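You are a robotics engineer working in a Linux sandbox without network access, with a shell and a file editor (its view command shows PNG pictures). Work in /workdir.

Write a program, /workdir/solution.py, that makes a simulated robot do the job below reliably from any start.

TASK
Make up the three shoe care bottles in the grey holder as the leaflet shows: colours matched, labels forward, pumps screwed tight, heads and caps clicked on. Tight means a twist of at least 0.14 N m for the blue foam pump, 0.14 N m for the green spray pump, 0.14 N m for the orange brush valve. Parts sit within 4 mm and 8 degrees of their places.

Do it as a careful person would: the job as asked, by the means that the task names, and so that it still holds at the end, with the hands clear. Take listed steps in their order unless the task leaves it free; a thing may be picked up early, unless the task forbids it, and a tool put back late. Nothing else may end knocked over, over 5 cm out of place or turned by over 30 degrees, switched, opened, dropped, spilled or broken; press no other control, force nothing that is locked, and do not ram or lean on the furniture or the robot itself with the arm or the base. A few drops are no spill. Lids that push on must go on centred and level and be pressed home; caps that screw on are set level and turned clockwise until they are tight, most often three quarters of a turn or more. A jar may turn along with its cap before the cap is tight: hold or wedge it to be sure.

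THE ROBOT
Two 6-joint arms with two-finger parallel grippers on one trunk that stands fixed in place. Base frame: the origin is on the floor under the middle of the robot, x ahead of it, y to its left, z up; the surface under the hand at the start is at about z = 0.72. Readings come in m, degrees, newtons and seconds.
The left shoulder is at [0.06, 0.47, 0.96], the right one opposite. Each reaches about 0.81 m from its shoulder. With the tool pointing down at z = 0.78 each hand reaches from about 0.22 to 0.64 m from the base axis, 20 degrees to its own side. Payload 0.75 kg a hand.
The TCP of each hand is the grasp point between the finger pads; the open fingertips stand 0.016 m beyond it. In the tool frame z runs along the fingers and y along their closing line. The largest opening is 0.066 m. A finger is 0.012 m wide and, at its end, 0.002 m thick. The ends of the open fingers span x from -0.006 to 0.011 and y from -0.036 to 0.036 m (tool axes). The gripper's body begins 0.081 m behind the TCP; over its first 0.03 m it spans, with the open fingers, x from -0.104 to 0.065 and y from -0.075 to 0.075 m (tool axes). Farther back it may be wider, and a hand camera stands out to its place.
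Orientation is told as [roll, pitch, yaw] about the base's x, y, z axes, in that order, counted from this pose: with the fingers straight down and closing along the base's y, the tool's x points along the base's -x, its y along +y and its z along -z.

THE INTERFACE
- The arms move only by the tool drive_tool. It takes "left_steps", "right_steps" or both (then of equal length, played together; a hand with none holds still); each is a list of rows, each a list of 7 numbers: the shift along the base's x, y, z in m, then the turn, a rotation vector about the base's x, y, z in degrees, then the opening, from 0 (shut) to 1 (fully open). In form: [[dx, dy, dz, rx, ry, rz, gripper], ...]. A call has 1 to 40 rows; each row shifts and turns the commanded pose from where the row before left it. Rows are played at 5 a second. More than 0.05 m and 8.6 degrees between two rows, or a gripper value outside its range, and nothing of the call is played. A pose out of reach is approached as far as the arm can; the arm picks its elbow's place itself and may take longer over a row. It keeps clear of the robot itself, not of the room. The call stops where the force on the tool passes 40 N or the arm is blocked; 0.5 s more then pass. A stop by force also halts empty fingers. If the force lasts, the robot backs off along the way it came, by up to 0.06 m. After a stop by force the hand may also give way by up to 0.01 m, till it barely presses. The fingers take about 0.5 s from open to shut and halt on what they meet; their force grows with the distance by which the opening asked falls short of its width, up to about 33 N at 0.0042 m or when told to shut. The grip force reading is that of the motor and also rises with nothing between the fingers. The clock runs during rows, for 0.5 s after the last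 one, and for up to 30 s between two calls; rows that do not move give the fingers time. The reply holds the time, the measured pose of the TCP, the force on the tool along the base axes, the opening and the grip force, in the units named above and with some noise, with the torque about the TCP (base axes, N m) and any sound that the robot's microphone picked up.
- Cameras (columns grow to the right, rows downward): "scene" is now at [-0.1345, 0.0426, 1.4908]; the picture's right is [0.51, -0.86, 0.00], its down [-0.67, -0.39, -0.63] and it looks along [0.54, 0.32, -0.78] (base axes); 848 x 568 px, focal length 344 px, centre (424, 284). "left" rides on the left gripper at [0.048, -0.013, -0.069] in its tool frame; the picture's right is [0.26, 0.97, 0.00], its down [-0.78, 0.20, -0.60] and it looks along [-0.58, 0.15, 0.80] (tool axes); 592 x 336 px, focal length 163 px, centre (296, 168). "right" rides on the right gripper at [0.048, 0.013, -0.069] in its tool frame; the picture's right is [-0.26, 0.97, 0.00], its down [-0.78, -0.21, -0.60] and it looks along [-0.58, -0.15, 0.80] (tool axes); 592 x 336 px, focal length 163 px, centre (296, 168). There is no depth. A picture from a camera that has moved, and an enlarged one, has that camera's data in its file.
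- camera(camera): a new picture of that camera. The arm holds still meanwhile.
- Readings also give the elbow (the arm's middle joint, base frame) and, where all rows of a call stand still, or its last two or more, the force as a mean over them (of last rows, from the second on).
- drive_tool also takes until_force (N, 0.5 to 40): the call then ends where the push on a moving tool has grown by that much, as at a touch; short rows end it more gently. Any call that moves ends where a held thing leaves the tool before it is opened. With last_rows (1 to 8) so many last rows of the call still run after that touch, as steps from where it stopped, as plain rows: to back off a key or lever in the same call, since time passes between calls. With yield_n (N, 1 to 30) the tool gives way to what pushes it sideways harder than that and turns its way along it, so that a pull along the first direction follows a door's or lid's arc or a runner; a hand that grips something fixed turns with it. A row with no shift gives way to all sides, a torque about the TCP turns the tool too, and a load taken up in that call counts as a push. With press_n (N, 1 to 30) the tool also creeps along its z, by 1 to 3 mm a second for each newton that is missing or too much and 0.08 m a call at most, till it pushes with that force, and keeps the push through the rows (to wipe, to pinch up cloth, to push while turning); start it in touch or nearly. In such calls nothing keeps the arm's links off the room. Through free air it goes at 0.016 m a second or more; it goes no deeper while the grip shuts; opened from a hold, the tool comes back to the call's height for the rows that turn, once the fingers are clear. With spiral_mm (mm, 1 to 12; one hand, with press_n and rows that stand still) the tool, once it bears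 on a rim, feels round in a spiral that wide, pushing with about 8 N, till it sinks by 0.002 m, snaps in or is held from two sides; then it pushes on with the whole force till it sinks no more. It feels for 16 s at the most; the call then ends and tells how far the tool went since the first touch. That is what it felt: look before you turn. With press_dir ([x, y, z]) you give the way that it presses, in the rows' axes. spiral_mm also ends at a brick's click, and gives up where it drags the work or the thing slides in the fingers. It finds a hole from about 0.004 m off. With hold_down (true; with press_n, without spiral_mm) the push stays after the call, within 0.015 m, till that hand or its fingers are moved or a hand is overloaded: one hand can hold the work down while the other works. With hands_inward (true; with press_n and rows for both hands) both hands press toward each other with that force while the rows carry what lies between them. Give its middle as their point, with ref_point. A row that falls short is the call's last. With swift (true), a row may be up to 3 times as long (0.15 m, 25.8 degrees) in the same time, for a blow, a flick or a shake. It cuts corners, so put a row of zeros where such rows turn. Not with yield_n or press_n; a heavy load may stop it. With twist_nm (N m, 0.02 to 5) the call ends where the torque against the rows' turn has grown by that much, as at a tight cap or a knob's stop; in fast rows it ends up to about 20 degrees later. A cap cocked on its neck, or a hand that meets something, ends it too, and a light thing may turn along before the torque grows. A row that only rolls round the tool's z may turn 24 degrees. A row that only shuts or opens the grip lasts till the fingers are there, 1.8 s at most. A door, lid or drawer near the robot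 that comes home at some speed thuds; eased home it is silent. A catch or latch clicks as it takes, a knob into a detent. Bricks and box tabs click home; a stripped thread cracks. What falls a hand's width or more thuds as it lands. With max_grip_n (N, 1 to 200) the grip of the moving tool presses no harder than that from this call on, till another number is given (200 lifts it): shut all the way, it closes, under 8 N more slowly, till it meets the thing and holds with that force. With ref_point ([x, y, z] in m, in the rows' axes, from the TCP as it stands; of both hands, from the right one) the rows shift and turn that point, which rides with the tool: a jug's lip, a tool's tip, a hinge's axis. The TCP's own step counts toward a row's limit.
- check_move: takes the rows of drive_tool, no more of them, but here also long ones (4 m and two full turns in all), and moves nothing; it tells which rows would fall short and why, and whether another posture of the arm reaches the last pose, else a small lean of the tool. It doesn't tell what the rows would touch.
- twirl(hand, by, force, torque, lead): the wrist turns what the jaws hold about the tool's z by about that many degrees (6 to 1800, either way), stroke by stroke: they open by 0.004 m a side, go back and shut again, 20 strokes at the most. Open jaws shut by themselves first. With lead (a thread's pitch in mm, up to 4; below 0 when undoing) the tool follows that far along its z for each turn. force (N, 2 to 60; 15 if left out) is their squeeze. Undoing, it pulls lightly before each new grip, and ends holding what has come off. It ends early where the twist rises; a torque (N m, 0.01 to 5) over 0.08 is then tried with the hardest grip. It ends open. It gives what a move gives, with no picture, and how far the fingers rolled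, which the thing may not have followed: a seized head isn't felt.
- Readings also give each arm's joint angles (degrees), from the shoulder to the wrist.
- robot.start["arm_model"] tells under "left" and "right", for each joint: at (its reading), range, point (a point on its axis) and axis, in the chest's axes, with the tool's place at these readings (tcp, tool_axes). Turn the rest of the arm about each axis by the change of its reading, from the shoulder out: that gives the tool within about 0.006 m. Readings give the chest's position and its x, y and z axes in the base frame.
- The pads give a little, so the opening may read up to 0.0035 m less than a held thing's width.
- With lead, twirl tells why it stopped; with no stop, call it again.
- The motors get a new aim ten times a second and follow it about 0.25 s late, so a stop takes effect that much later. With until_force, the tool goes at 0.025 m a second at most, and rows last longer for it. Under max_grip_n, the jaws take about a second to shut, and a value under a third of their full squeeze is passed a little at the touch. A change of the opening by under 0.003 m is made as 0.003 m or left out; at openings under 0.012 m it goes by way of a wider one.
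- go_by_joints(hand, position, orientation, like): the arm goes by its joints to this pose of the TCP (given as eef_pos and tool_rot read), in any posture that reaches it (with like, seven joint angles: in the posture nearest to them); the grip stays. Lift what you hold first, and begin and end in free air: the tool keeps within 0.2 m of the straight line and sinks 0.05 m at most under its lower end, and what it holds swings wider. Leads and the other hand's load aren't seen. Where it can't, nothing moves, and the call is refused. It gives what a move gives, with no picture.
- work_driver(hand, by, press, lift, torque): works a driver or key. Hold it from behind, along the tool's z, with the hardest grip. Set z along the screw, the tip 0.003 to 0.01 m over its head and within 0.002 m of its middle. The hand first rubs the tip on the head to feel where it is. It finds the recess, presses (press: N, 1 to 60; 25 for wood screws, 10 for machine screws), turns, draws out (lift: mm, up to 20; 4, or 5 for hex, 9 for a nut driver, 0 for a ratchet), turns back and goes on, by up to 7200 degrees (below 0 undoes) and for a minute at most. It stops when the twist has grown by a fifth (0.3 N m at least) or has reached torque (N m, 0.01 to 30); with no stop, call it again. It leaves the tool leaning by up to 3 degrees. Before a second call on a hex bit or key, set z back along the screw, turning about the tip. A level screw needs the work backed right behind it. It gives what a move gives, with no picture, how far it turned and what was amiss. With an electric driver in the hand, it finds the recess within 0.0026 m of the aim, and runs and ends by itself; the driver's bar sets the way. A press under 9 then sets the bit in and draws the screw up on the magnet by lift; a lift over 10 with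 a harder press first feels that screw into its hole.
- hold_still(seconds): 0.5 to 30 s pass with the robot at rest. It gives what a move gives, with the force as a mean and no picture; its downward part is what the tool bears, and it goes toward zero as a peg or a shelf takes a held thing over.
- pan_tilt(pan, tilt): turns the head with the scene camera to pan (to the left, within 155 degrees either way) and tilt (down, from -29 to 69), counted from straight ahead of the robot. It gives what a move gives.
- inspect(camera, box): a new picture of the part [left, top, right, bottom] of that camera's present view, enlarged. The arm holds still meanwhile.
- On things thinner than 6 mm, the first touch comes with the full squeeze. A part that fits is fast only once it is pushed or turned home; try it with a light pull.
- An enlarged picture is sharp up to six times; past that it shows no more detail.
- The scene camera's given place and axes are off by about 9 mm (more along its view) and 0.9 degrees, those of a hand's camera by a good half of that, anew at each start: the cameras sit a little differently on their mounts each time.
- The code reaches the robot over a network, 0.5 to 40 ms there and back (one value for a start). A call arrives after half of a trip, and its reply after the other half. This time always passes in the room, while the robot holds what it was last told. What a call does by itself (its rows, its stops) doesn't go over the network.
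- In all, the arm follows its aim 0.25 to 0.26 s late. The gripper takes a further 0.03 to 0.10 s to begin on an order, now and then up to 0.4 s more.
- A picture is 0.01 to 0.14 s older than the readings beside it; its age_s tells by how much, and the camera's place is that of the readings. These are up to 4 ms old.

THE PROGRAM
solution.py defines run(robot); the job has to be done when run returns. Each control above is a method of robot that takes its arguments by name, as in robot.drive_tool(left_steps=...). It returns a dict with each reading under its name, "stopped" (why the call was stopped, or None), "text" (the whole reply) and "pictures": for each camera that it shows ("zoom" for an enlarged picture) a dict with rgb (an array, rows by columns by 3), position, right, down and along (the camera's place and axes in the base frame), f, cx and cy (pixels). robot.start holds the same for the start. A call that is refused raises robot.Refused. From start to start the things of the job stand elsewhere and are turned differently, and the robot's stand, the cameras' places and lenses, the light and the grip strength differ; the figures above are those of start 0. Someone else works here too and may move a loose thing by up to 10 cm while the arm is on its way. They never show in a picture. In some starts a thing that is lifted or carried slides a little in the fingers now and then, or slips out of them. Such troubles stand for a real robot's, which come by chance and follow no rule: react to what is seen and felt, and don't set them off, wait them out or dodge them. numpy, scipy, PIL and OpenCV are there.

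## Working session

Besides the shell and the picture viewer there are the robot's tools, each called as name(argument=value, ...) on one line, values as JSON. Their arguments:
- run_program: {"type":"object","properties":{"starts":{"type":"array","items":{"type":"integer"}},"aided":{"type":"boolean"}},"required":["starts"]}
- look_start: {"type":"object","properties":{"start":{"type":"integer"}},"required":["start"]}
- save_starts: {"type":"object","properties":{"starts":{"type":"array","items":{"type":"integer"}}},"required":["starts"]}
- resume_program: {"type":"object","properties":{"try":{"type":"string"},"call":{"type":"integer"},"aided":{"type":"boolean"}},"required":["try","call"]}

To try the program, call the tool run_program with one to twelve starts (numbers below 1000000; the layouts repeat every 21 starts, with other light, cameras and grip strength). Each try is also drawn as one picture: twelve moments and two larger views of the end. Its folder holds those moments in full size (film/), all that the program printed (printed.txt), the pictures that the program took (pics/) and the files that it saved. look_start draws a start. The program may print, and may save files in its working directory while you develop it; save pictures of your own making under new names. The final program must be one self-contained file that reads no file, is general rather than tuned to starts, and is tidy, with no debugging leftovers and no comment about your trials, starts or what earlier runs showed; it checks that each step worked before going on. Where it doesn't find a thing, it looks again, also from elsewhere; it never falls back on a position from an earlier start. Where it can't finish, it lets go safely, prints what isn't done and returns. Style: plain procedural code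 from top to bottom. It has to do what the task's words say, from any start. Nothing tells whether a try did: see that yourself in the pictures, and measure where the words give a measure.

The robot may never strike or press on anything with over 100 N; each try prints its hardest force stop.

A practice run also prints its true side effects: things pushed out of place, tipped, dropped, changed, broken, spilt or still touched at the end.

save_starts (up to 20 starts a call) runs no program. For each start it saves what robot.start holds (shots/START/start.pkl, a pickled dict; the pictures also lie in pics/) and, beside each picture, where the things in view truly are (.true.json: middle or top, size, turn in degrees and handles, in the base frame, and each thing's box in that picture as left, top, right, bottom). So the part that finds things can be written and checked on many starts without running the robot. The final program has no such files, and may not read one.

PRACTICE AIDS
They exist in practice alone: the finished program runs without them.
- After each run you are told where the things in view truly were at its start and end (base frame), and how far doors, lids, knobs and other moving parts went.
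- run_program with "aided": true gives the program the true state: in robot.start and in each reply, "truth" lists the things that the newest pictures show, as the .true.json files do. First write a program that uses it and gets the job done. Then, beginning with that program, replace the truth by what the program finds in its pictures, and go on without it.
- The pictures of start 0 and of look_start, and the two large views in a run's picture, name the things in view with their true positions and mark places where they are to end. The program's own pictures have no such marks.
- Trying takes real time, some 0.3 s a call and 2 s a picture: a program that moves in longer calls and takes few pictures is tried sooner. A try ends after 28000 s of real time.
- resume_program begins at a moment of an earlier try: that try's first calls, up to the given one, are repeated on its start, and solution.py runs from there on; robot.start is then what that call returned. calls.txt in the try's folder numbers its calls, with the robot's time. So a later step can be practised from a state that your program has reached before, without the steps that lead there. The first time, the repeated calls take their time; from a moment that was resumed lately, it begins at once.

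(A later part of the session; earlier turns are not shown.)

```bash
cd /workdir; cat src/f_plan.py
```

```text
# ---------------------------------------------------------------- clearance

PAD = np.array([3.2, 0, 12]) * MM
FAR = 20 * MM
GAP = 3.5 * MM
BACK_OFF = 0.065

# The robot keeps its hands from behind and below this edge, a little off its own deck.
DECK_FRONT, DECK_TOP = 0.19, 0.835

# What else stands at the bench, in the holder's axes (mm): cloth, tray, tin, tub, the dryer with its
# handle and plug, and the things along the walls.
BENCH = [((54, -104, 0), (300, 152, 3.5)), ((-160, 276, 0), (34, 474, 23)), ((152, -250, 0), (232, -170, 27)),
         ((105, 190, 0), (280, 315, 64)), ((55, -800, 10), (420, -303, 330)), ((85, -800, 320), (420, -290, 600)),
         ((22, -334, 57), (55, -321, 71)), ((22, -334, 189), (55, -321, 203)), ((108, -303, 0), (160, -282, 45)),
         ((55, 345, 0), (240, 490, 45)), ((260, -290, 0), (500, 520, 240)), ((-200, 490, 0), (500, 800, 110))]
BENCH_DRUMS = [(102, -180, (0, 26, 38)), (22, -327.3, (57, 203, 6.5))]


def bench(holder):
    bodies = [thing("bench", pose=holder.pose, solids=[block(low, high)]) for low, high in BENCH]
    return bodies + [thing("bench", pose=holder.pose @ frame((x * MM, y * MM, 0)), solids=[drum(*size)])
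                     for x, y, size in BENCH_DRUMS]


def skin(solids, spacing):
    """Points spread over the faces of some solids, and twice as closely along their edges."""
    points = []
    for piece in solids:
        hull = ConvexHull(piece.points)
        for triangle, normal, others in zip(piece.points[hull.simplices], hull.equations[:, :3], hull.neighbors):
            count = int(4 * np.linalg.norm(np.ptp(triangle, axis=0)) / spacing) + 1
            shares = np.array([(i, j, count - i - j) for i in range(count + 1) for j in range(count + 1 - i)])
            on_edge = np.any((shares == 0) & (hull.equations[others, :3] @ normal < 0.9), axis=1)
            points.append(np.c_[shares / count @ triangle, np.where(np.any(shares == count, axis=1), 0, 2 - on_edge)])
    points = np.vstack(points)
    points = points[np.argsort(points[:, 3], kind="stable")]
    cells = np.round(points[:, :3] / spacing * np.where(points[:, 3:] < 2, 2, 1))
    return points[np.unique(np.c_[cells, points[:, 3] < 2], axis=0, return_index=True)[1], :3]


def hand_skin(side):
    """Points on a shut hand, how each moves as it opens, and the margin that each is to keep."""
    end, knuckle, *rest = hand_shape(side, 0)[2:]
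    finger = np.vstack([end.points, skin([end], 7 * MM), skin([knuckle], 11 * MM)])
    rest = np.vstack([skin(rest[:3], 15 * MM), skin(rest[3:4], 11 * MM), skin(rest[4:], 25 * MM)])
    points = np.vstack([finger, finger * (1, -1, 1), rest])
    slide = np.outer(np.repeat([0.5, -0.5, 0], [len(finger), len(finger), len(rest)]), (0, 1, 0))
    outermost = np.unique(np.vstack([piece.points for piece in hand_shape(side, 0.045)]), axis=0)
    return Record(points=points, slide=slide, outermost=outermost, margins=np.interp(points[:, 2], (-0.15, -0.07, 0.016), (4 * MM, 2.5 * MM, 0.3 * MM)))


def obstacles(cell, *but):
    return [body for body in placed(cell) + cell.bench if body not in but]


def clearance(points, bodies, margins=0.0, floor=TABLE_Z):
    """For each set of points, how far it keeps from the table and the bodies, up to FAR."""
    flat = points.reshape(-1, 3)
    least = flat[:, 2] - floor
    reach = FAR + np.max(margins)
    if len(flat):
        columns = flat.T.copy()
        low, high = columns.min(1), columns.max(1)
    for body in bodies if len(flat) else []:
        extent = carry(body.pose, hull_points(body))
        start, end = extent.min(0) - reach, extent.max(0) + reach
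        if np.any(start > high) or np.any(end < low):
            continue
        near = np.flatnonzero((columns[2] < end[2]) & (columns[1] > start[1]) & (columns[1] < end[1]))
        near = near[(columns[0, near] > start[0]) & (columns[0, near] < end[0])]
        local = carry(inverse(body.pose), flat[near])
        for piece in body.solids:
            least[near] = np.minimum(least[near], (piece.planes[:, :3] @ local.T + piece.planes[:, 3:]).max(0))
    return np.minimum((least.reshape(points.shape[:-1]) - margins).min(-1), FAR)


def hand_clearance(arm, tools, openings, bodies, floor=TABLE_Z, caution=1.0):
    openings, hand = np.broadcast_to(openings, len(tools)), arm.skin
    return np.concatenate([clearance(carry(tools[k:k + 100], hand.points + openings[k:k + 100, None, None] * hand.slide),
                                     bodies, caution * hand.margins, floor) for k in range(0, len(tools) or 1, 100)])


def snag(part, shifts, bodies):
    """How far the shifts would drive a part into the bodies, beyond what it touches already."""
    points = carry(part.pose, part.skin)
    depths = np.zeros(len(shifts))
    for body in bodies:
        rooms = clearance(points + np.vstack([np.zeros(3), shifts])[:, None], [body], floor=0)
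        depths = np.maximum(depths, min(rooms[0], 0) - rooms[1:])
    return depths


def posture_room(arm, q):
    """How far the joints are from their stops, the hand's cameras from the forearm, and the hand from the deck (as an angle)."""
    chain = links(arm, q)
    cameras = carry(chain.tool, np.array([(-111, 0, -130), (-74, 0, -145), (66, 0, -95)]) * MM) - chain.places[..., 3:4, :]
    outermost = carry(chain.tool, arm.skin.outermost)
    off_deck = np.maximum(outermost[..., 0] - DECK_FRONT, outermost[..., 2] - DECK_TOP).min(-1)
    return np.minimum.reduce([joint_room(q), angle_between(cameras, -chain.axes[..., 3:4, :]).min(-1) - 22 * DEG, off_deck * DEG / (2 * MM)])


# ---------------------------------------------------------------- choosing grips
# A hold is the tool's pose in a part's own axes. A part that cannot go straight to its seat is
# put down at a free spot on the table and taken afresh from there.

SEAT_HEIGHT = dict(bottle=5.7 * MM, pump=89 * MM, head=28.3 * MM, cap=18.3 * MM)
PARENT = dict(pump="bottle", head="pump", cap="pump")
RISE = dict(bottle=0.05, pump=0.09, head=0.03, cap=0.045)
RELAY_COST = 2.5

# The angles from upright at which a part may be put down, the best first.
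SET_DOWN_TILTS = dict(bottle=[0], pump=[90, 70, 110, 45, 135], head=[0, 90, 25, 115, 180], cap=[0, 90, 20, 115, 180])

# Where the pads may take a part: height on its axis and width (mm), cost, and whether it can be fitted so.
GRIP_PLACES = dict(bottle=[(56, 42, 0, True), (72, 42, 0.6, True)],
                   pump=[(9.5, 35.2, 0, True), (-10, 12.8, 1.5, False), (-32, 4.4, 3, False)],
                   head=[(9, 20.6, 0, True)], cap=[(26, 34.4, 0, True)])

# Where it may be pinched in a tight place: range of heights and width (mm), the angle by which the
# closing line is turned towards the axis, how much more or less that may be, and the room (mm) forfeited.
PINCH_PLACES = dict(bottle=[(92, 98, 23.4, 0, 3, 0)], head=[(5, 15, 20.6, 0, 25, 0)], cap=[(14, 36, 34.4, 0, 25, 0)],
                    pump=[(3, 15, 35.2, 0, 15, 0), (-12, -5, 12.8, 0, 15, 0.5), (-48, -25, 4.4, 0, 15, 1),
                          (-57, -48, 4.4, 0, 15, 2.5), (13, 13, 26, 90, 10, 1.2), (31, 37, 6, 0, 15, 1.5)])


def part_named(cell, kind, colour):
    return next(part for part in cell.parts if (part.kind, part.colour) == (kind, colour))


def parent_of(cell, part):
    return part_named(cell, PARENT[part.kind], part.colour) if part.kind in PARENT else cell.holder


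def seat_of(cell, part, above=0.0):
    """Where a part is to end, or a height above that."""
    parent = parent_of(cell, part)
    base = parent.pose if parent.fitted or parent is cell.holder else seat_of(cell, parent)
    across = 0.075 * (1 - COLOURS.index(part.colour)) if part.kind == "bottle" else 0
    return base @ frame((0, across, SEAT_HEIGHT[part.kind] + above))


def fixtures(cell):
    return [body for body in obstacles(cell) if body.fitted or not body.colour]


def stacks_to_come(cell, part):
    """Stand-ins for what will be in the holder by the time that this part is fitted."""
    kinds = KINDS[:KINDS.index(part.kind) + 1]
    return [Record(pose=seat_of(cell, other), solids=other.solids) for other in cell.parts
            if other.kind in kinds and other is not part and not other.fitted]


def grips_of(part, arm):
    """The usual holds on a part, by grip and by the headings round it that are alike."""
    faces, turns = (range(0, 360, 90), [0]) if part.kind == "bottle" else ([0], range(0, 360, 15))
    rows = [(height * MM, width * MM, cost + 0.8 * (lean < 0), fits, lean * DEG, face * DEG)
            for height, width, cost, fits in GRIP_PLACES[part.kind] for lean in range(-140, 141, 10) for face in faces]
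    height, width, cost, fits, lean, face = map(np.array, zip(*rows))
    holds = tool_pose(np.outer(height, UP)[:, None], face[:, None] + np.array(turns) * DEG, lean[:, None]) @ frame(-PAD)
    keep = hand_clearance(arm, holds[:, 0], width + 2 * GAP, [thing(part.kind, part.colour, frame())], -1) > 1.5 * MM
    return Record(holds=holds[keep], width=width[keep], cost=cost[keep], fits=fits[keep])


def gripped(part, in_hand):
    """A part's pose in the hand, once the closing fingers have centred it and turned it square."""
    axis, height = in_hand[:3, 2], carry(inverse(in_hand), PAD)[2]
    lengthwise = abs(axis[1]) > 0.7
    centre = carry(in_hand, UP * (13 * MM if lengthwise else height))
    square = swing(axis, axis * ((0, 1, 0) if lengthwise else (1, 0, 1)))
    if part.kind == "bottle" and height < 87 * MM:
        face = square @ in_hand[:3, np.abs(in_hand[1, :2]).argmin()]
        square = swing(face, face * (1, 0, 1)) @ square
    return motion(np.r_[0, -centre[1], 0, turn_vector(square)], centre) @ in_hand


def hold_costs(arm, grips, pose, rise, bodies=None, wanted=True):
    """What it costs to come in, take a part at this pose and lift it (or the reverse), by grip and heading.

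    Without bodies only the arm's reach counts.
    """
    tools = pose @ grips.holds
    q = joints_to_reach(arm, np.stack([tools, tools @ frame((0, 0, -BACK_OFF)), shifted(tools, rise * UP)]))
    room = np.where(np.abs(q - q[0]).max((0, -1)) < 40 * DEG, posture_room(arm, q).min(0), -1)
    slope = np.abs(tools[..., 2, 1])
    costs = 1.5 * np.exp(-room.clip(0) / (6 * DEG)) + 0.8 * (1 + tools[..., 2, 2]) + 3 * slope ** 2 + grips.cost[:, None]
    alive = np.nonzero((room > 2.5 * DEG) & (tools[..., 2, 2] < 0.1) & (slope < 0.75) & np.reshape(wanted, (-1, 1)))
    least = np.full(len(alive[0]), FAR)
    for back, lift in ((0, 0), (1, 0), (0.25, 0), (0.6, 0), (0, 0.3), (0, 1)) if bodies is not None else ():
        moved = shifted(tools[alive] @ frame((0, 0, -back * BACK_OFF)), lift * rise * UP)
        openings = grips.width[alive[0]] + (0 if lift else 2 * GAP)
        least = np.minimum(least, hand_clearance(arm, moved, openings, bodies, TABLE_Z - 1.5 * MM) - 3 * MM * back)
        alive, least = tuple(index[least > 0] for index in alive), least[least > 0]
    result = np.full(costs.shape, np.inf)
    result[alive] = costs[alive] + 2.5 * np.exp(-least / (2.5 * MM))
    return result


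def lift_for(part, bodies):
    """How far a part has to be lifted to come free; 0 if something is over it."""
    heights = np.arange(1, 11) * 0.01
    free = (clearance(carry(part.pose, part.skin) + np.outer(heights, UP)[:, None], bodies) > 0) & (heights > 0.035)
    count = free.argmax() + 1 if free.any() else 4
    return heights[count - 1] if snag(part, np.outer(heights[:count], UP), bodies).max() < 3 * MM else 0


def pick_costs(cell, part, bodies):
    """The costs of the usual holds on a part where it lies; holds like those that failed cost more."""
    lift = lift_for(part, bodies)
    costs = np.array([hold_costs(arm, part.grips, part.pose, lift, bodies, lift > 0) for arm in cell.arms])
    return costs + 2.0 * likeness(part.pose @ part.grips.holds, part.failed)


def likeness(tools, others):
    """For each tool pose, roughly how many of the others are like it."""
    return sum(np.exp(-np.sum(((tools - other)[..., :3, :] * (3, 3, 3, 70)) ** 2, axis=(-1, -2))) for other in others)


def best_hold(cell, grips, start, end, pose):
    """The plan with the cheapest arm and grip that serve at both ends, given the hold costs there."""
    total = start.min(2) + end.min(2)
    arm, grip = np.unravel_index(total.argmin(), total.shape)
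    return Record(cost=total[arm, grip], arm=cell.arms[arm], hold=grips.holds[grip, start[arm, grip].argmin()],
                  width=grips.width[grip], way=-UP, lift=None, final=False,
                  pose=pose, tool=pose @ grips.holds[grip, end[arm, grip].argmin()])


def free_spots(cell, part, bodies, tilt):
    """Poses on the open table in which a part could be put down, by spot and turn, and a cost for each."""
    spots = carry(cell.holder.pose, np.mgrid[-0.175:0:0.025, -0.46:0.25:0.025, 0:1].reshape(3, -1).T)
    axes = about(2, np.arange(0, 360, 30 if tilt % 180 else 15 if part.kind == "bottle" else 360) * DEG) @ about(1, tilt * DEG)
    centre = part.solids[0].middle
    poses = frame(spots[:, None] + ((centre - hull_points(part)) @ axes[0, 2]).max() * UP - axes @ centre, axes)
    room = clearance(spots[:, None] + np.vstack([ring(0.008, 0.04, 16), ring(0.008, 0.02, 8)]), bodies, floor=0)[:, None]
    tail = carry(poses, np.outer((0.6, 1), UP) * hull_points(part)[:, 2].min())
    tail[..., 2] = TABLE_Z + 0.0175
    clear = (room > -8 * MM) & (clearance(tail, bodies, floor=0) > 12 * MM)
    return poses, np.where(clear, 1 - room / FAR, np.inf)


def plan_relay(cell, part, grips, start, end, bodies, best):
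    """A plan, if there is a better one than the best so far, that takes a part to a free spot.

    start has the costs of the grips where the part lies, end those of its usual grips at its seat.
    """
    for rank, tilt in enumerate(SET_DOWN_TILTS[part.kind]):
        if best.cost > 20 or not rank:
            poses, costs = free_spots(cell, part, bodies, tilt)
            best = best_spot(cell, part, grips, start, end, bodies, best, poses, costs + 1.5 * rank)
    return best


def best_spot(cell, part, grips, start, end, bodies, best, poses, costs):
    """Tries the most promising of some set-down poses, and returns the better of their plans and the best so far."""
    spots = poses[:, 0, :3, 3]
    distances = np.array([np.linalg.norm(spots[:, :2] - arm.shoulder[:2], axis=1) for arm in cell.arms])
    strain = (np.maximum(distances - 0.48, 0) / 0.1) ** 2 + (np.maximum(0.27 - distances, 0) / 0.04) ** 2
    merit = costs.min(1) + 0.5 * np.linalg.norm(spots - core(part), axis=1)
    merit += sum((strain + np.minimum(each.min((1, 2)), 50)[:, None]).min(0) for each in (start, end))
    options = []
    for _ in range(6):
        spot = merit.argmin()
        merit[np.linalg.norm(spots - spots[spot], axis=1) < 0.06] = np.inf
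        options += [(poses[spot, k], costs[spot, k]) for k in np.flatnonzero(np.isfinite(costs[spot]))]

    def by_way_of(pose, cost, around):
        stages = (grips, pose, start), (part.grips, at_rest(part, pose), end)
        down, up = (np.array([hold_costs(arm, these, there, 0.04, around, np.isfinite(each).any(1))
< truncated lines 271-308 >
... * (45 if across else 180)
    pads = PAD + np.c_[2.7 * spread[3], 0 * skew, 2.3 * spread[4]] * MM
    holds = frame(np.outer(height * MM, UP), about(2, spread[5] * 2 * np.pi) @ about(0, (across + skew) * DEG))
    holds = holds @ tool_pose(12.5 * MM * UP * bool(across), np.pi * (spread[9] > 0), lean * DEG) @ frame(-pads)
    ways = unit(np.c_[spread[6], 0.4 * spread[7], -np.ones(len(genes))])
    toll = forfeit + 0.6 * spread[1] ** 2 + 0.25 * (spread[3] ** 2 + spread[4] ** 2) + 0.2 * (spread[6] ** 2 + spread[7] ** 2)
    return holds, (width / np.cos(skew * DEG) + 3 + 12 * genes[:, 8]) * MM, ways, toll * MM


def pinch_merits(arm, part, place, genes, bodies, to_beat):
    """How much room each pinch has on its way in and out, less its tolls."""
    holds, openings, ways, toll = pinches(place, genes)
    tools = part.pose @ holds
    outs = np.einsum("nij,nj->ni", tools[:, :3, :3], ways)
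    q = joints_to_reach(arm, np.stack([tools, shifted(tools, outs * BACK_OFF)]))
    reach = np.where(np.abs(q[1] - q[0]).max(1) < 40 * DEG, posture_room(arm, q).min(0), -1)
    room = np.where((reach > 1.5 * DEG) & (outs[:, 2] > 0.2) & (tools[:, 2, 2] < 0.1), 7 * MM, -1.0)
    toll = toll + 2 * MM * np.exp(-reach.clip(0) / (2 * DEG)) + 1.5 * MM * likeness(tools, part.failed)
    for back in (0, 0.065, 0.015, 0.03, 0.006, 0.046):
        k = np.flatnonzero(room - toll > to_beat)
        moved = shifted(tools[k], outs[k] * back)
        room[k] = np.minimum(room[k], hand_clearance(arm, moved, openings[k], bodies, TABLE_Z - 3 * MM, 0.15) - 0.03 * back)
        if back < 0.04:
            room[k] = np.minimum(room[k], 2 * hand_clearance(arm, moved, openings[k], [part], 0, 0) - 2 * MM)
    k = np.flatnonzero(room - toll > to_beat)
    depths = snag(part, np.vstack([outs[k] * back for back in (0.015, 0.035, 0.065)]), bodies).reshape(3, -1).max(0)
    return room - toll - np.bincount(k, 2 * np.maximum(depths - 0.7 * MM, 0), len(room))


def best_pinch(cell, part, bodies):
    """Breeds pinches, for each arm and each place on a part, and returns the one with the most room."""
    best = Record(merit=-1.0)
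    near = [body for body in bodies if np.linalg.norm(np.clip(core(part), *np.percentile(
        carry(body.pose, hull_points(body)), (0, 100), axis=0)) - core(part)) < 0.3]
    for place, arm in itertools.product(PINCH_PLACES[part.kind], cell.arms):
        if best.merit > (6 - place[5]) * MM:
            continue
        genes = cell.random.uniform(size=(5000, 10))
        merits = pinch_merits(arm, part, place, genes, near, -0.02)
        for scale in 0.24 * 0.86 ** np.arange(18):
            order = np.argsort(-merits)[:25]
            if merits[order[0]] < max(best.merit, -0.004) - 0.08 * scale:
                break
            young = np.repeat(genes[order], 12, axis=0)
            young = np.clip(young + cell.random.normal(size=young.shape) * scale * (1, 1, 0.17, 1, 1, 0.13, 1, 1, 1, 0.3), 0, 1)
            genes = np.vstack([genes[order], young])
            merits = np.r_[merits[order], pinch_merits(arm, part, place, young, near, max(merits[order[-1]], -0.02))]
        if merits.max() > best.merit:
            holds, _, ways, _ = pinches(place, genes[merits.argmax(), None])
            best = Record(merit=merits.max(), arm=arm, hold=holds[0], way=ways[0], width=place[2] * MM)
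    return best


def plan_set_down(cell, part, arm, in_hand, width, keep_clear=()):
    """How to take a part, held like this, to a free spot."""
    holds = frame(axes=about(2, np.arange(0, 360, 360 if part.kind == "bottle" else 15) * DEG)) @ inverse(in_hand)
    grips = Record(holds=holds[None], width=np.array([width]), cost=np.zeros(1))
    start = np.array([np.full((1, len(holds)), 0 if each is arm else np.inf) for each in cell.arms])
    to_come = stacks_to_come(cell, part)
    end = seat_costs(cell, part, fixtures(cell) + to_come)
    return plan_relay(cell, part, grips, start, end, obstacles(cell, part) + to_come + list(keep_clear), Record(cost=np.inf))


def plan_pinch(cell, part, pinch, keep_clear):
    """How to draw a part out of a tight place by a pinch, and take it to a free spot."""
    plan = plan_set_down(cell, part, pinch.arm, gripped(part, inverse(pinch.hold)), pinch.width, keep_clear)
    plan.hold, plan.way, plan.lift = pinch.hold, pinch.way, (part.pose @ pinch.hold)[:3, :3] @ pinch.way * BACK_OFF
    return plan


def swept_hands(part, plan):
    """The hand at the places where a plan needs room, as bodies."""
    solids = hand_shape(plan.arm.side, plan.width + 2 * GAP, 4)
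    tools = [part.pose @ plan.hold @ frame(plan.way * back) for back in (0, 0.03, BACK_OFF)]
    tools += [plan.tool @ frame((0, 0, -back)) for back in (0, 0.03, BACK_OFF)] if getattr(plan, "final", False) else []
    lifted = [Record(pose=shifted(part.pose, height * UP), solids=part.solids) for height in (0.01, 0.025)]
    return [Record(pose=tool, solids=solids) for tool in tools] + lifted


def plan_for(cell, part, due, waiting=(), keep_clear=()):
    """The next move towards taking a part, as a plan: its own, or that of a loose part in its way. None if there is none."""
    bodies, fixed, keep_clear = obstacles(cell, part), fixtures(cell), list(keep_clear)
    plan = plan_move(cell, part, bodies, due, keep_clear)
    plan.part = part
    if plan.cost < 12:
        return plan

    def clear_for(wish):
        swept = swept_hands(part, wish)
        rooms = {other: clearance(carry(other.pose, other.skin)[None], swept, floor=0)[0]
                 for other in bodies if other not in fixed and other not in waiting}
        for other in sorted(rooms, key=rooms.get) if len(waiting) < 2 else []:
            move = rooms[other] < 2 * MM and plan_for(cell, other, False, [*waiting, part], keep_clear + swept)
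            if move:
                return move

    wish = plan_move(cell, part, fixed, due, keep_clear)
    move = wish.cost < min(plan.cost - 2, 20) and clear_for(wish)
    if move or plan.cost < 20:
        return move or plan
    pinch, wish = best_pinch(cell, part, bodies), None
    if pinch.merit < 4 * MM:
        wish = best_pinch(cell, part, fixed)
        move = wish.merit > pinch.merit + 1 * MM and clear_for(wish)
    log("PINCH", part.name, round(pinch.merit / MM, 1), wish and round(wish.merit / MM, 1))  #DBG
    if not move and pinch.merit > -(3 + min(part.troubles, 4)) * MM:
        plan = min(plan, plan_pinch(cell, part, pinch, keep_clear), key=lambda each: each.cost)
        plan.part = part
    return move or (plan if np.isfinite(plan.cost) else None)


def plan_press(cell, part):
    """How to take hold of a head or a cap that rests on its seat, to press it on."""
    costs = seat_costs(cell, part, obstacles(cell, part))
    plan = best_hold(cell, part.grips, costs, costs, part.pose)
    if not np.isfinite(plan.cost):
        raise Trouble("there is no way to take the " + part.name)
    plan.part = part
    return plan


def hemmed_in(cell, part):
    """Whether a part lies over the holder, or would be hard to take once the holder fills."""
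    to_come = stacks_to_come(cell, part)
    room = clearance(carry(part.pose, part.skin)[None], to_come, 0.1, 0)[0] + 0.1
    if room < 8 * MM or room > 0.11:
        return room < 8 * MM
    now, later = (pick_costs(cell, part, fixtures(cell) + more).min() for more in ([], to_come))
    return later > now + 1.5 or (later > 4 and room < 0.07)


def next_move(cell):
    """The part to move next and its plan, if any: parts that the bottles would hem in first, then the leaflet's steps in order."""
    loose = [part for part in cell.parts if not part.fitted]
    due = [part for part in loose if part.kind == loose[0].kind]
    early = [part for part in loose if part not in due and part.troubles < 4 and hemmed_in(cell, part)]
    for part in early + sorted(due, key=lambda part: part.troubles):
        plan = plan_for(cell, part, part in due)
        if plan:
            return plan.part, plan
    return min(due, key=lambda part: part.troubles), None


# ---------------------------------------------------------------- choosing paths

def raised(arm, q, angle):
    """The joints with the hand lifted from the shoulder, and still pointing the same way."""
    tool, stiff = links(arm, q).tool, q - angle * (np.arange(6) == 1)
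    lifted = joints_for(arm, frame(links(arm, stiff).places[3] + tool[:3, 2] * HAND_LENGTH, tool[:3, :3]))
    return np.clip(lifted, JOINT_LOW, JOINT_HIGH) if np.abs(lifted - q).max() < 50 * DEG else stiff


def efforts(nodes):
    """How long the joints take from each node to the next."""
    return np.abs(np.diff(nodes, axis=0) * (1, 1.4, 1, 0.45, 0.6, 0.3)).max(1) + 1e-6


def through(arm, nodes, fine):
    """Joint angles along straight lines through the nodes: close enough to check, or spaced as rows."""
    nodes = np.array(nodes)
    marks = np.r_[0, np.cumsum(efforts(nodes))]
    pace = (2.4 if arm.load is not None else 3.4) * DEG
    shares = np.linspace(0, 1, int(marks[-1] / DEG) + 2) if fine else eased(int(marks[-1] / pace) + 3)
    path = np.array([np.interp(shares * marks[-1], marks, joint) for joint in nodes.T]).T
    if arm.load is not None and arm.load.kind == "bottle" and arm.load.pose[2, 2] > 0.9:
        path[:-1] = keep_upright(arm, path[:-1])
    return path


def keep_upright(arm, path):
    """The path with the hand turned about the wrist so that its load stands plumb."""
    tools = true_tool(arm, path)
    tilts = Rotation.from_rotvec(np.cross((tools @ arm.in_hand)[:, :3, 2], UP)).as_matrix()
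    return joints_to_reach(arm, frame(carry(tools, (0, 0, -HAND_LENGTH)), tilts @ tools[:, :3, :3]) @ frame((0, 0, HAND_LENGTH)))


def path_rooms(arm, path, opening, bodies):
    """The clearance of hand, load and forearm at each point of a path, and how far the hand has come there."""
    chain, tools = links(arm, path + arm.state[ZEROS]), true_tool(arm, path)
    forearm = np.linspace(chain.places[:, 2], chain.places[:, 3], 8, axis=1)
    rooms = np.minimum(hand_clearance(arm, tools, opening, bodies), clearance(forearm, bodies, 0.04))
    if arm.load is not None:
        rooms = np.minimum(rooms, clearance(carry(tools @ arm.in_hand, arm.load.skin), bodies))
    steps = np.linalg.norm(np.diff(tools[:, :3, 3], axis=0), axis=1) + 0.1 * np.abs(np.diff(path, axis=0)).max(1)
    return rooms, np.r_[0, np.cumsum(steps)]


def ways_out(arm, q, opening, bodies):
    """Short lists of nodes that lead from q into the open, the roomiest first."""
    tool, ways = links(arm, q).tool, []
    sideways = about(2, np.arange(8) * np.pi / 4)[:, :, 0]
    for direction in [-tool[:3, 2], UP, *sideways, *unit(sideways + UP)]:
        for length in (0.03, 0.08):
            node = joints_for(arm, shifted(tool, direction * length))
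            if np.abs(node - q).max() < 40 * DEG and posture_room(arm, node) > 0:
                rooms, gone = path_rooms(arm, through(arm, [q, node], True), opening, bodies)
                ways.append((rooms[-1] + 3 * min(rooms.min() - rooms[0], 0) + 0.002 * direction[2], node))
    ways.sort(key=lambda way: -way[0])
    return [[node, raised(arm, node, angle * DEG)] for _, node in ways[:3] for angle in (8, 22)]


def route_merit(arm, nodes, opening, bodies):
    """0 if the way through the nodes keeps well clear of the bodies, and the less the tighter it is."""
    path, fine = (through(arm, nodes, each) for each in (False, True))
    posture = posture_room(arm, fine)
    if np.abs(np.diff(np.vstack([arm.q, path]), axis=0)).max() > 25 * DEG or posture.min() < min(posture[0], posture[-1], 0) - DEG:
        return -np.inf
    rooms, gone = path_rooms(arm, fine, opening, bodies)
    wanted = np.minimum(0.9 * FAR, np.minimum(rooms[0] + 0.15 * gone, rooms[-1] + 0.15 * (gone[-1] - gone))) - 1 * MM
    return 0.0 if np.all(rooms >= wanted) else (rooms - np.minimum(wanted, 3 * MM)).min() + 0.05 * (rooms - wanted).min() - 20 * MM


def exposure(cell, arm, nodes):
    """How long and how high a way carries the load, and how far from the middle of the open table."""
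    shares = np.linspace(0.1, 0.9, 5)[:, None, None]
    tools = true_tool(arm, nodes[:-1] + shares * np.diff(nodes, axis=0))
    places = carry(inverse(cell.holder.pose) @ tools @ arm.in_hand, arm.load.solids[0].middle)
    harm = np.maximum(places[..., 2], 0.07) + 0.4 * np.abs(places[..., 0] + 0.09) + 3 * np.maximum(-0.14 - places[..., 0], 0)
    return harm.mean(0) @ efforts(nodes)


def safer_way(cell, arm, nodes, opening, bodies):
    """Shifts the nodes of a way bit by bit so that a fall of the load would do less harm, keeping it as clear."""
    merit, longest = route_merit(arm, nodes, opening, bodies), efforts(nodes).argmax()
    nodes = np.insert(nodes, longest + 1, nodes[longest:longest + 2].mean(0), axis=0)
    least, checks = exposure(cell, arm, nodes), 0
    for _ in range(300):
        k, trial = cell.random.integers(1, len(nodes) - 1), nodes.copy()
        drawn = np.array([1, 4, 1]) * cell.random.exponential(size=3) ** 2
        near = drawn @ nodes[k - 1:k + 2] / drawn.sum()
        trial[k] = joints_for(arm, shifted(links(arm, near).tool, cell.random.normal(size=3) * 0.02))
        if checks < 50 and np.abs(trial[k] - near).max() < 15 * DEG and exposure(cell, arm, trial) < 0.985 * least:
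            checks += 1
            if route_merit(arm, trial, opening, bodies) > merit - 0.05 * MM:
                nodes, least = trial, exposure(cell, arm, trial)
    return nodes


def plan_path(cell, arm, goal, opening, persist=True):
    """A clear path of joint angles to the goal, which keeps a held bottle upright. None if there is none."""
    other = other_arm(cell, arm)
    bodies = obstacles(cell, arm.load) + [hand_body(other, 20)] + limb_bodies(other)
    angles = (19, 30) if any(part.pose is None for part in cell.parts) else (0, 5, 11, 19, 30)
    pairs = sorted(itertools.product(angles, repeat=2), key=lambda pair: max(pair) + sum(pair))

    def routes():
        for first, last in pairs:
            yield [raised(arm, arm.q, first * DEG), raised(arm, goal, last * DEG)]
        if persist:
            outs, ins = ([[raised(arm, q, 15 * DEG)]] + ways_out(arm, q, opening, bodies) for q in (arm.q, goal))
            for between in ([], [rest_joints(arm)]):
                yield from (out + between + back[::-1] for out in outs for back in ins)

    best, best_merit = None, -22 * MM if persist else -1 * MM
    for route in routes():
        nodes = np.array([arm.q, *route, goal])
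        merit = route_merit(arm, nodes, opening, bodies)
        if merit > best_merit:
            best, best_merit = nodes, merit
        if merit == 0:
            break
    if best is not None and arm.load is not None and angles[0] == 0:
        best = safer_way(cell, arm, best, opening, bodies)
    return None if best is None else through(arm, best, False)


def rest_joints(arm):
    return joints_for(arm, tool_pose((0.28, 0.5 * arm.side, 1.03)))
```

```bash
cd /workdir; cat src/a_base.py src/b_shapes.py src/d_arms.py
```

```text
"""Makes up the three shoe care bottles in the grey holder, in the leaflet's order."""
import itertools

import cv2
import numpy as np
from scipy.spatial import ConvexHull
from scipy.spatial.transform import Rotation

MM = 0.001
DEG = np.pi / 180
UP = np.array([0.0, 0.0, 1.0])
TABLE_Z = 0.72
COLOURS = ("blue", "green", "orange")
KINDS = ("bottle", "pump", "head", "cap")


class Record:
    """A plain set of named fields."""

    def __init__(self, **fields):
        vars(self).update(fields)


class Trouble(Exception):
    """A step did not work."""


# ---------------------------------------------------------------- poses

def unit(v):
    return v / np.maximum(np.linalg.norm(v, axis=-1, keepdims=True), 1e-12)


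def turn(vector):
    """Rotation matrix of a rotation vector."""
    return cv2.Rodrigues(np.asarray(vector, float))[0]


def turn_vector(matrix):
    return Rotation.from_matrix(matrix).as_rotvec()


def about(axis, angles):
    """Rotation matrices about the x (0), y (1) or z (2) axis."""
    angles = np.asarray(angles, float)
    i, j = (axis + 1) % 3, (axis + 2) % 3
    matrix = np.zeros(angles.shape + (3, 3))
    matrix[..., axis, axis] = 1
    matrix[..., i, i] = matrix[..., j, j] = np.cos(angles)
    matrix[..., j, i] = np.sin(angles)
    matrix[..., i, j] = -np.sin(angles)
    return matrix


def frame(position=(0, 0, 0), axes=np.eye(3)):
    """A pose, or a stack of poses, as 4 x 4 matrices."""
    position, axes = np.asarray(position, float), np.asarray(axes, float)
    pose = np.zeros(np.broadcast_shapes(position.shape[:-1], axes.shape[:-2]) + (4, 4))
    pose[..., :3, :3], pose[..., :3, 3], pose[..., 3, 3] = axes, position, 1
    return pose


def inverse(pose):
    axes = np.swapaxes(pose[..., :3, :3], -1, -2)
    return frame(-(axes @ pose[..., :3, 3:])[..., 0], axes)


def carry(pose, points):
    """Points given in a pose's own axes, in the axes in which the pose is given."""
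    points = np.asarray(points, float)
    if points.ndim == 1:
        return pose[..., :3, :3] @ points + pose[..., :3, 3]
    return points @ np.swapaxes(pose[..., :3, :3], -1, -2) + pose[..., None, :3, 3]


def motion(twist, pivot):
    """The motion that turns about the pivot by twist[3:] and shifts it by twist[:3]."""
    axes = turn(twist[3:])
    return frame(pivot + twist[:3] - axes @ pivot, axes)


def twist_between(start, end):
    return np.r_[end[:3, 3] - start[:3, 3], turn_vector(end[:3, :3] @ start[:3, :3].T)]


def shifted(pose, shift):
    return frame(pose[..., :3, 3] + shift, pose[..., :3, :3])


def angle_between(a, b):
    return np.arccos(np.clip(np.sum(unit(a) * unit(b), axis=-1), -1, 1))


def swing(a, b):
    """The least rotation that takes direction a to direction b."""
    return turn(unit(np.cross(a, b) + [1e-9, 0, 0]) * angle_between(a, b))


def heading(direction):
    return np.arctan2(direction[..., 1], direction[..., 0])


def wrap(angle):
    return (angle + np.pi) % (2 * np.pi) - np.pi


# ---------------------------------------------------------------- shapes
# A shape is a few convex solids and flat marks. Its tone tells how each shows in a picture.
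# Sizes are in mm; z runs up a part's axis, and labels face -x.

def ring(z, radius, count=40):
    angles = np.arange(count) * 2 * np.pi / count
    return np.c_[radius * np.cos(angles), radius * np.sin(angles), np.full(count, z)]


def solid(points, tone=None, coarse=None):
    points = np.asarray(points, float) * MM
    hull = ConvexHull(points if coarse is None else np.asarray(coarse, float) * MM)
    middle = (points.max(0) + points.min(0)) / 2
    return Record(points=points, tone=tone, planes=np.unique(hull.equations.round(6), axis=0),
                  middle=middle, radius=np.linalg.norm(points - middle, axis=1).max())


def drum(z0, z1, radius, tone=None, bevel=0.4, radius0=None):
    """A cylinder or cone round the z axis, with its upper rim bevelled."""
    radius0 = radius0 or radius
    rings = [ring(z0, radius0), ring(z1 - bevel, radius), ring(z1, radius - bevel)]
    return solid(np.vstack(rings), tone, np.vstack([ring(z0, radius0, 16), ring(z1, radius, 16)]))


def block(low, high, tone=None):
    corners = np.array(list(itertools.product(*zip(low, high))), float)
    edges = [corners + (corners[::-1] - corners) * (np.arange(3) == axis) * part
             for axis in range(3) for part in (0, 0.2, 0.4)]
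    return solid(np.vstack(edges), tone, corners)


def rounded_square(z, half, rounding, count=24):
    points = ring(z, rounding, count) @ about(2, np.pi / count)
    return points + np.sign(points) * (half - rounding, half - rounding, 0)


def mark(points, normal, tone):
    return Record(points=np.asarray(points, float) * MM, normal=np.array(normal, float), tone=tone)


def panel(x, y0, y1, z0, z1, tone):
    return mark([(x, y0, z0), (x, y1, z0), (x, y1, z1), (x, y0, z1)], (-1, 0, 0), tone)


def square_mark(x, y, half_x, half_y, z, tone):
    return mark([(x + a * half_x, y + b * half_y, z) for a, b in ((1, 1), (1, -1), (-1, -1), (-1, 1))], UP, tone)


def shape_of(kind, colour=None):
    """The solids and marks of a thing. A pump's origin is in the mouth of its collar, the others' at their foot."""
    if kind == "bottle":
        rings = [rounded_square(z, half, 4.7) for z, half in ((0, 19.4), (1.5, 20.9), (85.6, 20.9), (87, 19.5))]
        coarse = [rounded_square(z, 21, 4, 8) for z in (0, 87)]
        return ([solid(np.vstack(rings), colour, np.vstack(coarse)), drum(87, 101.7, 11.7, colour, 1.0)],
                [mark(ring(101.7, 9.5), UP, "dark")])
    if kind == "pump":
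        valve = np.vstack([ring(2, 6.4), ring(-14.3, 6.4), ring(-20.2, 3.0)])
        return [drum(0, 18.1, 17.6, colour, 0.8), drum(16, 26, 14, colour, 0.8), drum(24, 39.8, 3, "white"),
                solid(valve, "white", valve[::4]), drum(-64, -18, 2.2, "white")], []
    if kind == "head":
        bristles = [drum(12.5, 22, 9)] if colour == "orange" else []
        return [drum(0, 12.5 if bristles else 17.9, 10.3, colour, 1.5)] + bristles, [mark(ring(0, 3.4), -UP, "dark")]
    if kind == "cap":
        return [drum(0, 40, 17.2, colour, 1.5)], [mark(ring(0, 14.8), -UP, "dark")]
    if kind == "holder":
        labels = [panel(-35.8, y - 31.3, y + 31.3, 10, 30.8, name) for name, y in zip(COLOURS, (75, 0, -75))]
        pockets = [square_mark(0, y, 21.65, 21.65, 37.5, "dark") for y in (75, 0, -75)]
        return [block((-35.8, -114.8, 0), (36, 114.8, 39), "dark"), block((-12, -135, 0), (12, 135, 7))], labels + pockets
    holes = [mark(ring(74, 7.3) + (x, 0, 0), UP, "dark") for x in (-68, 0, 68)]
    return ([block((-100, -22, 0), (100, 22, 74.8)), block((-100, -30, 0), (100, 30, 3))],
            holes + [square_mark(0, 0, 100, 22, 74.8, "light")])


def thing(kind, colour=None, pose=None, solids=None):
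    solids, marks = shape_of(kind, colour) if solids is None else (solids, [])
    return Record(kind=kind, colour=colour, name=f"{colour} {kind}" if colour else kind,
                  solids=solids, marks=marks, pose=pose, fitted=False)


def corners(centre, half):
    return centre + np.array(list(itertools.product((-1, 1), repeat=3))) * half


def swollen(points, margin, tone=None):
    points = np.vstack([corners(point, margin) for point in np.asarray(points, float)])
    return solid(points[ConvexHull(points).vertices], tone)


def finger_shape(width, margin=0.0):
    """Both fingers in the tool's axes: the tapered ends, which can be fitted, and the rest."""
    sections = [(16.5, -1.75, 8.2, 1.5), (-19.5, -14.7, 15, 18.1), (-33, -20.5, 21, 24.5), (-45, -26, 28, 27), (-70, -20, 20, 27)]
    solids = []
    for side in (-1, 1):
        points = [(x, side * (width / MM / 2 + y), z) for z, low, high, outer in sections
                  for x in (low, high) for y in (0.1 * (16 - z), outer)]
        solids += [swollen(points[:8], margin, None if margin else "dark"), swollen(points[4:], margin)]
    return solids


def hand_shape(side, width, margin=0.0):
    """The fingers, their rail, the motor, the two cameras and the wrist, in the tool's axes."""
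    rail = np.vstack([corners((0, 0, -83), (20, 76, 13)), corners((0, 0, -93), (30, 35, 4))])
    motor = np.vstack([corners((-13, 0, -113), (26, 23, 18)), corners((-32, 0, -90), (7, 15, 8))])
    far_camera = [(x, y, z) for x, z in ((-103, -94), (-111, -117), (-74, -134), (-39, -130), (-39, -112)) for y in (-22, 22)]
    near_camera = np.vstack([corners((53.5, -14.5 * side, -79.5), half) for half in ((11, 9, 4), (5, 10, 11))]
                            + [corners((22, -10 * side, -83), (2, 5, 4))])
    wrist = np.vstack([ring(z, radius, 8) for z, radius in ((-131, 25), (-180, 39), (-235, 39))])
    return finger_shape(width, margin) + [swollen(points, margin) for points in (rail, motor, far_camera, near_camera, wrist)]


# ---------------------------------------------------------------- the arms
# Joint angles are waist, shoulder, elbow, forearm roll, wrist pitch and wrist roll. "Read" poses
# are those that the motors report; "true" ones have the calibration applied.

UPPER_ARM, FOREARM, HAND_LENGTH, ELBOW_BEND = np.hypot(0.3, 0.06), 0.3, 0.2, np.arctan2(0.06, 0.3)
WRIST_TO_TOOL = np.array([[0, 0, 1.0], [0, 1, 0], [-1, 0, 0]])
JOINT_LOW = np.array([-110, -90, 36, -160, 14, -165]) * DEG
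JOINT_HIGH = np.array([110, 66, 165, 160, 120, 165]) * DEG
STIFFNESS = np.array([43, 265, 227, 10, 37, 10.0])
SAG = np.array([0, 0.177, 0.17, 0.72, 0.47, 0]) * DEG
FRICTION = np.array([0.24, 0.15, 0.33, 0.083, 0.11, 0.22]) * DEG
LOAD_FRICTION = np.array([0, 0.085, 0, 0.08, 0, 0]) * DEG
JERK = np.array([0.08, 0.12, 0.17, 0.13, 0.2, 0.15]) * DEG
FULL_OPENING = 0.066
THIN = 5 * MM
FELL_SHORT = "the arm fell short"

# The calibration: joint zeros, joint flex per N m, the arm's base, the camera's mount, a local rest.
ZEROS, FLEX, BASE, MOUNT, LOCAL = (slice(k, k + 6) for k in range(0, 30, 6))
BASE_PIVOT = np.array([0.45, 0, TABLE_Z])
CALIBRATION_SIGMA = np.r_[np.full(6, 2.0 * DEG), np.array([0, 0.15, 0.6, 0.6, 0.8, 0]) * DEG,
                          np.array([14, 14, 3]) * MM, np.array([0.15, 0.15, 1.2]) * DEG,
                          np.full(3, 6 * MM), np.full(3, 0.45 * DEG), np.full(3, 1.0 * MM), np.full(3, 0.25 * DEG)]


def read_tool(reply, name):
    roll, pitch, yaw = np.array(reply[name + "_tool_rot"]) * DEG
    return frame(reply[name + "_eef_pos"], about(2, yaw) @ about(1, pitch) @ about(0, roll) @ np.diag([-1.0, 1, -1]))


def make_arm(start, name, side):
    lens = lens_of(start["pictures"][name])
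    arm = Record(name=name, side=side, shoulder=np.array([0.06, 0.47 * side, 0.96]), lens=lens,
                 mount=inverse(read_tool(start, name)) @ lens.pose, looked_from=np.zeros(6),
                 state=np.zeros(30), spread=np.diag(CALIBRATION_SIGMA ** 2 + 1e-14),
                 opening=FULL_OPENING, load=None, in_hand=None, grip_width=0.0)
    arm.q = joints_for(arm, read_tool(start, name))
    lose_aim(arm)
    return arm


def other_arm(cell, arm):
    return cell.arms[arm is cell.arms[0]]


def links(arm, q):
    """The tool's read pose, with each joint's place and axis, at joint angles q."""
    waist = about(2, q[..., 0])
    elbow = arm.shoulder + (waist @ about(1, q[..., 1] + ELBOW_BEND))[..., 2] * UPPER_ARM
    forearm = waist @ about(1, q[..., 1] + q[..., 2] - np.pi / 2)
    wrist = elbow + forearm[..., 0] * FOREARM
    rolled = forearm @ about(0, q[..., 3])
    hand = rolled @ about(1, q[..., 4])
    shoulder = arm.shoulder + 0 * elbow
    return Record(tool=frame(wrist + hand[..., 0] * HAND_LENGTH, hand @ about(0, q[..., 5]) @ WRIST_TO_TOOL),
                  places=np.stack([shoulder, shoulder, elbow, wrist, wrist, wrist], -2),
                  axes=np.stack([waist[..., 2], waist[..., 1], waist[..., 1], forearm[..., 0], rolled[..., 1], hand[..., 0]], -2))


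def joints_for(arm, tool):
    """The joint angles that give a read pose; the elbow is straight where that is out of reach."""
    wrist = tool[..., :3, 3] - tool[..., :3, 2] * HAND_LENGTH - arm.shoulder
    cosine = (np.sum(wrist ** 2, -1) - UPPER_ARM ** 2 - FOREARM ** 2) / (2 * UPPER_ARM * FOREARM)
    bend = np.arccos(np.clip(cosine, -1, 1))
    lean = (np.arctan2(np.hypot(wrist[..., 0], wrist[..., 1]), wrist[..., 2])
            - np.arctan2(FOREARM * np.sin(bend), UPPER_ARM + FOREARM * np.cos(bend)))
    forearm = about(2, heading(wrist)) @ about(1, lean + bend - np.pi / 2)
    rest = np.swapaxes(forearm, -1, -2) @ tool[..., :3, :3] @ WRIST_TO_TOOL.T
    return np.stack([heading(wrist), lean - ELBOW_BEND, bend + ELBOW_BEND,
                     np.arctan2(rest[..., 1, 0], -rest[..., 2, 0]), np.arccos(np.clip(rest[..., 0, 0], -1, 1)),
                     np.arctan2(rest[..., 0, 1], rest[..., 0, 2])], -1)


def joint_room(q):
    return np.minimum(q - JOINT_LOW, JOINT_HIGH - q).min(-1)


def joint_loads(chain, point, force):
    """The torques on the joints from a force at a point of the hand."""
    return np.sum(np.cross(point[..., None, :] - chain.places, np.asarray(force)[..., None, :]) * chain.axes, -1)


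def weight_loads(arm, q):
    chain = links(arm, q)
    shoulder, elbow, wrist = (chain.places[..., k, :] for k in (0, 2, 3))
    loads = joint_loads(chain, carry(chain.tool, (-0.012, 0, -0.115)), -7.4 * UP)
    loads += joint_loads(chain, (elbow + wrist) / 2, -7.4 * UP) * (np.arange(6) < 3)
    loads += joint_loads(chain, (shoulder + elbow) / 2, -7.8 * UP) * (np.arange(6) < 2)
    if arm.load is not None and arm.load.kind == "bottle":
        loads += joint_loads(chain, chain.tool[..., :3, 3], -1.2 * UP)
    return loads


def true_tool(arm, q, state=None):
    state = arm.state if state is None else state
    tool = links(arm, q + state[ZEROS] + state[FLEX] * weight_loads(arm, q)).tool
    tool = motion(state[BASE], BASE_PIVOT) @ tool
    return frame(tool[..., :3, 3] + state[LOCAL][:3], turn(state[LOCAL][3:]) @ tool[..., :3, :3])


def true_mount(arm, state=None):
    return motion((arm.state if state is None else state)[MOUNT], arm.mount[:3, 3]) @ arm.mount


def joints_to_reach(arm, tool):
    """The joint readings at which the tool truly has these poses."""
    tool = frame(tool[..., :3, 3] - arm.state[LOCAL][:3], turn(-arm.state[LOCAL][3:]) @ tool[..., :3, :3])
    q = joints_for(arm, inverse(motion(arm.state[BASE], BASE_PIVOT)) @ tool) - arm.state[ZEROS]
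    return q - arm.state[FLEX] * weight_loads(arm, q - arm.state[FLEX] * weight_loads(arm, q))


def tool_pose(position, towards=0.0, lean=0.0, roll=0.0):
    """The tool pointing down, leant out towards a heading and rolled about its own axis."""
    return frame(position, about(2, towards) @ about(1, -np.asarray(lean)) @ np.diag([-1.0, 1, -1]) @ about(2, roll))


def take_readings(cell, reply):
    for arm in cell.arms:
        arm.q = joints_for(arm, read_tool(reply, arm.name))
        arm.width = reply[arm.name + "_width"]
        arm.force, arm.torque = np.array(reply[arm.name + "_ft_force"]), np.array(reply[arm.name + "_wrist_torque"])
        place_hand(arm)
    cell.reply = reply
    cell.snapped |= "snap" in str(reply.get("heard"))


def place_hand(arm):
    arm.tool = true_tool(arm, arm.q)
    if arm.load is not None:
        arm.load.pose = arm.tool @ arm.in_hand


def dead_band(arm, q):
    """The aim that would hold the joints at q without friction, and how far friction lets it stray."""
    loads = weight_loads(arm, q)
    return q - SAG * loads, FRICTION + LOAD_FRICTION * np.abs(loads)


def play(cell, arm, aims, **options):
    """Sends joint aims to the arm as rows. Returns why it was stopped, if it was."""
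    poses = links(arm, np.vstack([arm.aim, aims])).tool
    rows, reached = [], []
    for start, end, aim in zip(poses, poses[1:], aims):
        twist = twist_between(start, end)
        count = int(max(np.linalg.norm(twist[:3]) / 0.048, np.linalg.norm(twist[3:]) / (8.4 * DEG))) + 1
        rows += [[*map(float, np.r_[twist[:3], twist[3:] / DEG] / count), float(np.clip(arm.opening / FULL_OPENING, 0, 1))]] * count
        reached += [aim] * count
    for first in range(0, len(rows), 40):
        take_readings(cell, cell.robot.drive_tool(**{arm.name + "_steps": rows[first:first + 40]}, **options))
        trace(cell, arm, "play", len(rows), options)  #DBG
        arm.aim = reached[first:first + 40][-1]
        astray = np.abs(arm.q - arm.aim)[:3].max() > 9 * DEG
        stopped = cell.reply["stopped"] or (FELL_SHORT if astray or "out of reach" in cell.reply["text"] else None)
        if stopped:
            lose_aim(arm)
        check_loads(cell)
        if stopped:
            return stopped
    return None


def check_loads(cell):
    for arm in cell.arms:
        if arm.load is not None and arm.grip_width > THIN and arm.width < 0.3 * arm.grip_width:
            part, arm.load = arm.load, None
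            part.pose, cell.upset = None, True
            raise Trouble(f"the {part.name} slipped out of the fingers")


def lose_aim(arm):
    """At the start and after a stop, the aim is only known to be near the arm."""
    arm.aim, arm.aim_spread = dead_band(arm, arm.q)[0], likely(3, 0.6)


def led_aims(arm, path):
    """Aims that take the joints along a path, leading each by its friction; and the last lead."""
    behind, ways = arm.q, []
    for q in path:
        behind = np.clip(behind, q - 0.03 * DEG, q + 0.03 * DEG)
        ways.append((q - behind) / (0.03 * DEG))
    middle, band = dead_band(arm, path)
    return middle + band * ways, (band * ways)[-1]


def follow(cell, arm, path, free=True, **options):
    """Takes the joints along a path, and then the aim to the middle of the friction's band, where they do not creep.

    In free air, the joints that moved tell by where they stop where the aim truly is.
    """
    start, path = arm.q, np.atleast_2d(path)
    aims, lead = led_aims(arm, path)
    stopped = play(cell, arm, np.vstack([aims, aims[-1], aims[-1], aims[-1] - lead]), **options)
    log('      err', ((arm.q - path[-1]) / DEG).round(2), 'way', np.sign(lead), tw(twist_between(links(arm, path[-1]).tool, links(arm, arm.q).tool))[:3])  #DBG
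    arm.aim_spread = arm.aim_spread + likely(0.2, 0.02)
    band = dead_band(arm, path[-1])[1]
    ways = np.where(np.abs(path - start).max(0) > 2 * DEG, np.trunc(1.01 * lead / band), np.trunc((arm.q - start) / (0.2 * DEG)).clip(-1, 1))
    if free and not stopped and ways.any():
        correct_aim(arm, arm.q + ways * band - lead - path[-1], ways != 0)
    return stopped


def correct_aim(arm, misses, telling):
    """Takes the misses of some joints into the aim, whose error is a shift along the base's axes and a turn about the tool's."""
    chain = links(arm, arm.q)
    rates = np.linalg.inv(np.c_[np.cross(chain.axes, chain.tool[:3, 3] - chain.places), chain.axes @ chain.tool[:3, :3]].T)
    seen, misses, noise = rates[telling], misses[telling], np.diag(JERK[telling] ** 2)
    expected = seen @ arm.aim_spread @ seen.T
    oddness = misses @ np.linalg.solve(expected + noise, misses) / len(misses)
    gain = arm.aim_spread @ seen.T @ np.linalg.inv(expected + noise * max(1, oddness / 2))
    arm.aim, arm.aim_spread = arm.aim + rates @ gain @ misses, arm.aim_spread - gain @ seen @ arm.aim_spread


def eased(count):
    """Fractions of a way that start and end slowly."""
    rate = np.minimum(np.minimum(np.arange(1, count + 1), 0.8 * np.arange(count, 0, -1) - 0.4), 3)
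    return np.cumsum(rate) / rate.sum()


def line(start, end, step=0.01):
    """Poses along the straight way between two poses, about a step apart."""
    twist = twist_between(start, end)
    count = int(max(np.linalg.norm(twist[:3]) / step, np.linalg.norm(twist[3:]) / (5 * DEG))) + 2
    return np.array([motion(twist * part, start[:3, 3]) @ start for part in eased(count)])


def settle(cell, arm, goal, point, within, height_weight=0.7, tries=10):
    """Corrects the tool till a point that rides with it is about where the goal puts it. Returns whether it is.

    Each joint moves in small jerks, so a correction uses only those that it needs.
    """
    weights = np.array([1, 1, height_weight, 0.02, 0.02, 0.02])
    for tried in itertools.count():
        chain, place = links(arm, arm.q), carry(arm.tool, point)
        miss = np.r_[carry(goal, point) - place, twist_between(arm.tool, goal)[3:]] * weights
        there = np.linalg.norm(miss) < within * (1 + 0.12 * tried)
        if there or tried == tries:
            log("    settled", there, tried, round(np.linalg.norm(miss) / MM, 1))  #DBG
            return there
        rates = (np.c_[np.cross(chain.axes, carry(chain.tool, point) - chain.places), chain.axes] * weights).T
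        options = []
        for used in list(itertools.product((0, 1), repeat=6))[1:]:
            step = np.linalg.solve((rates * used).T @ (rates * used) + 1e-4 * np.eye(6), (rates * used).T @ miss)
            options.append((np.sum((miss - rates @ step) ** 2) + 0.5 * np.sum((rates * JERK * used) ** 2) + 2e-3 * step @ step, step))
        if follow(cell, arm, arm.q + min(options, key=lambda option: option[0])[1]):
            return False


def move_straight(cell, arm, goal, step=0.01, **options):
    return follow(cell, arm, joints_to_reach(arm, line(arm.tool, goal, step)), **options)


def set_opening(cell, arm, opening, **options):
    arm.opening = opening
    play(cell, arm, np.tile(arm.aim, (4, 1)), **options)
```

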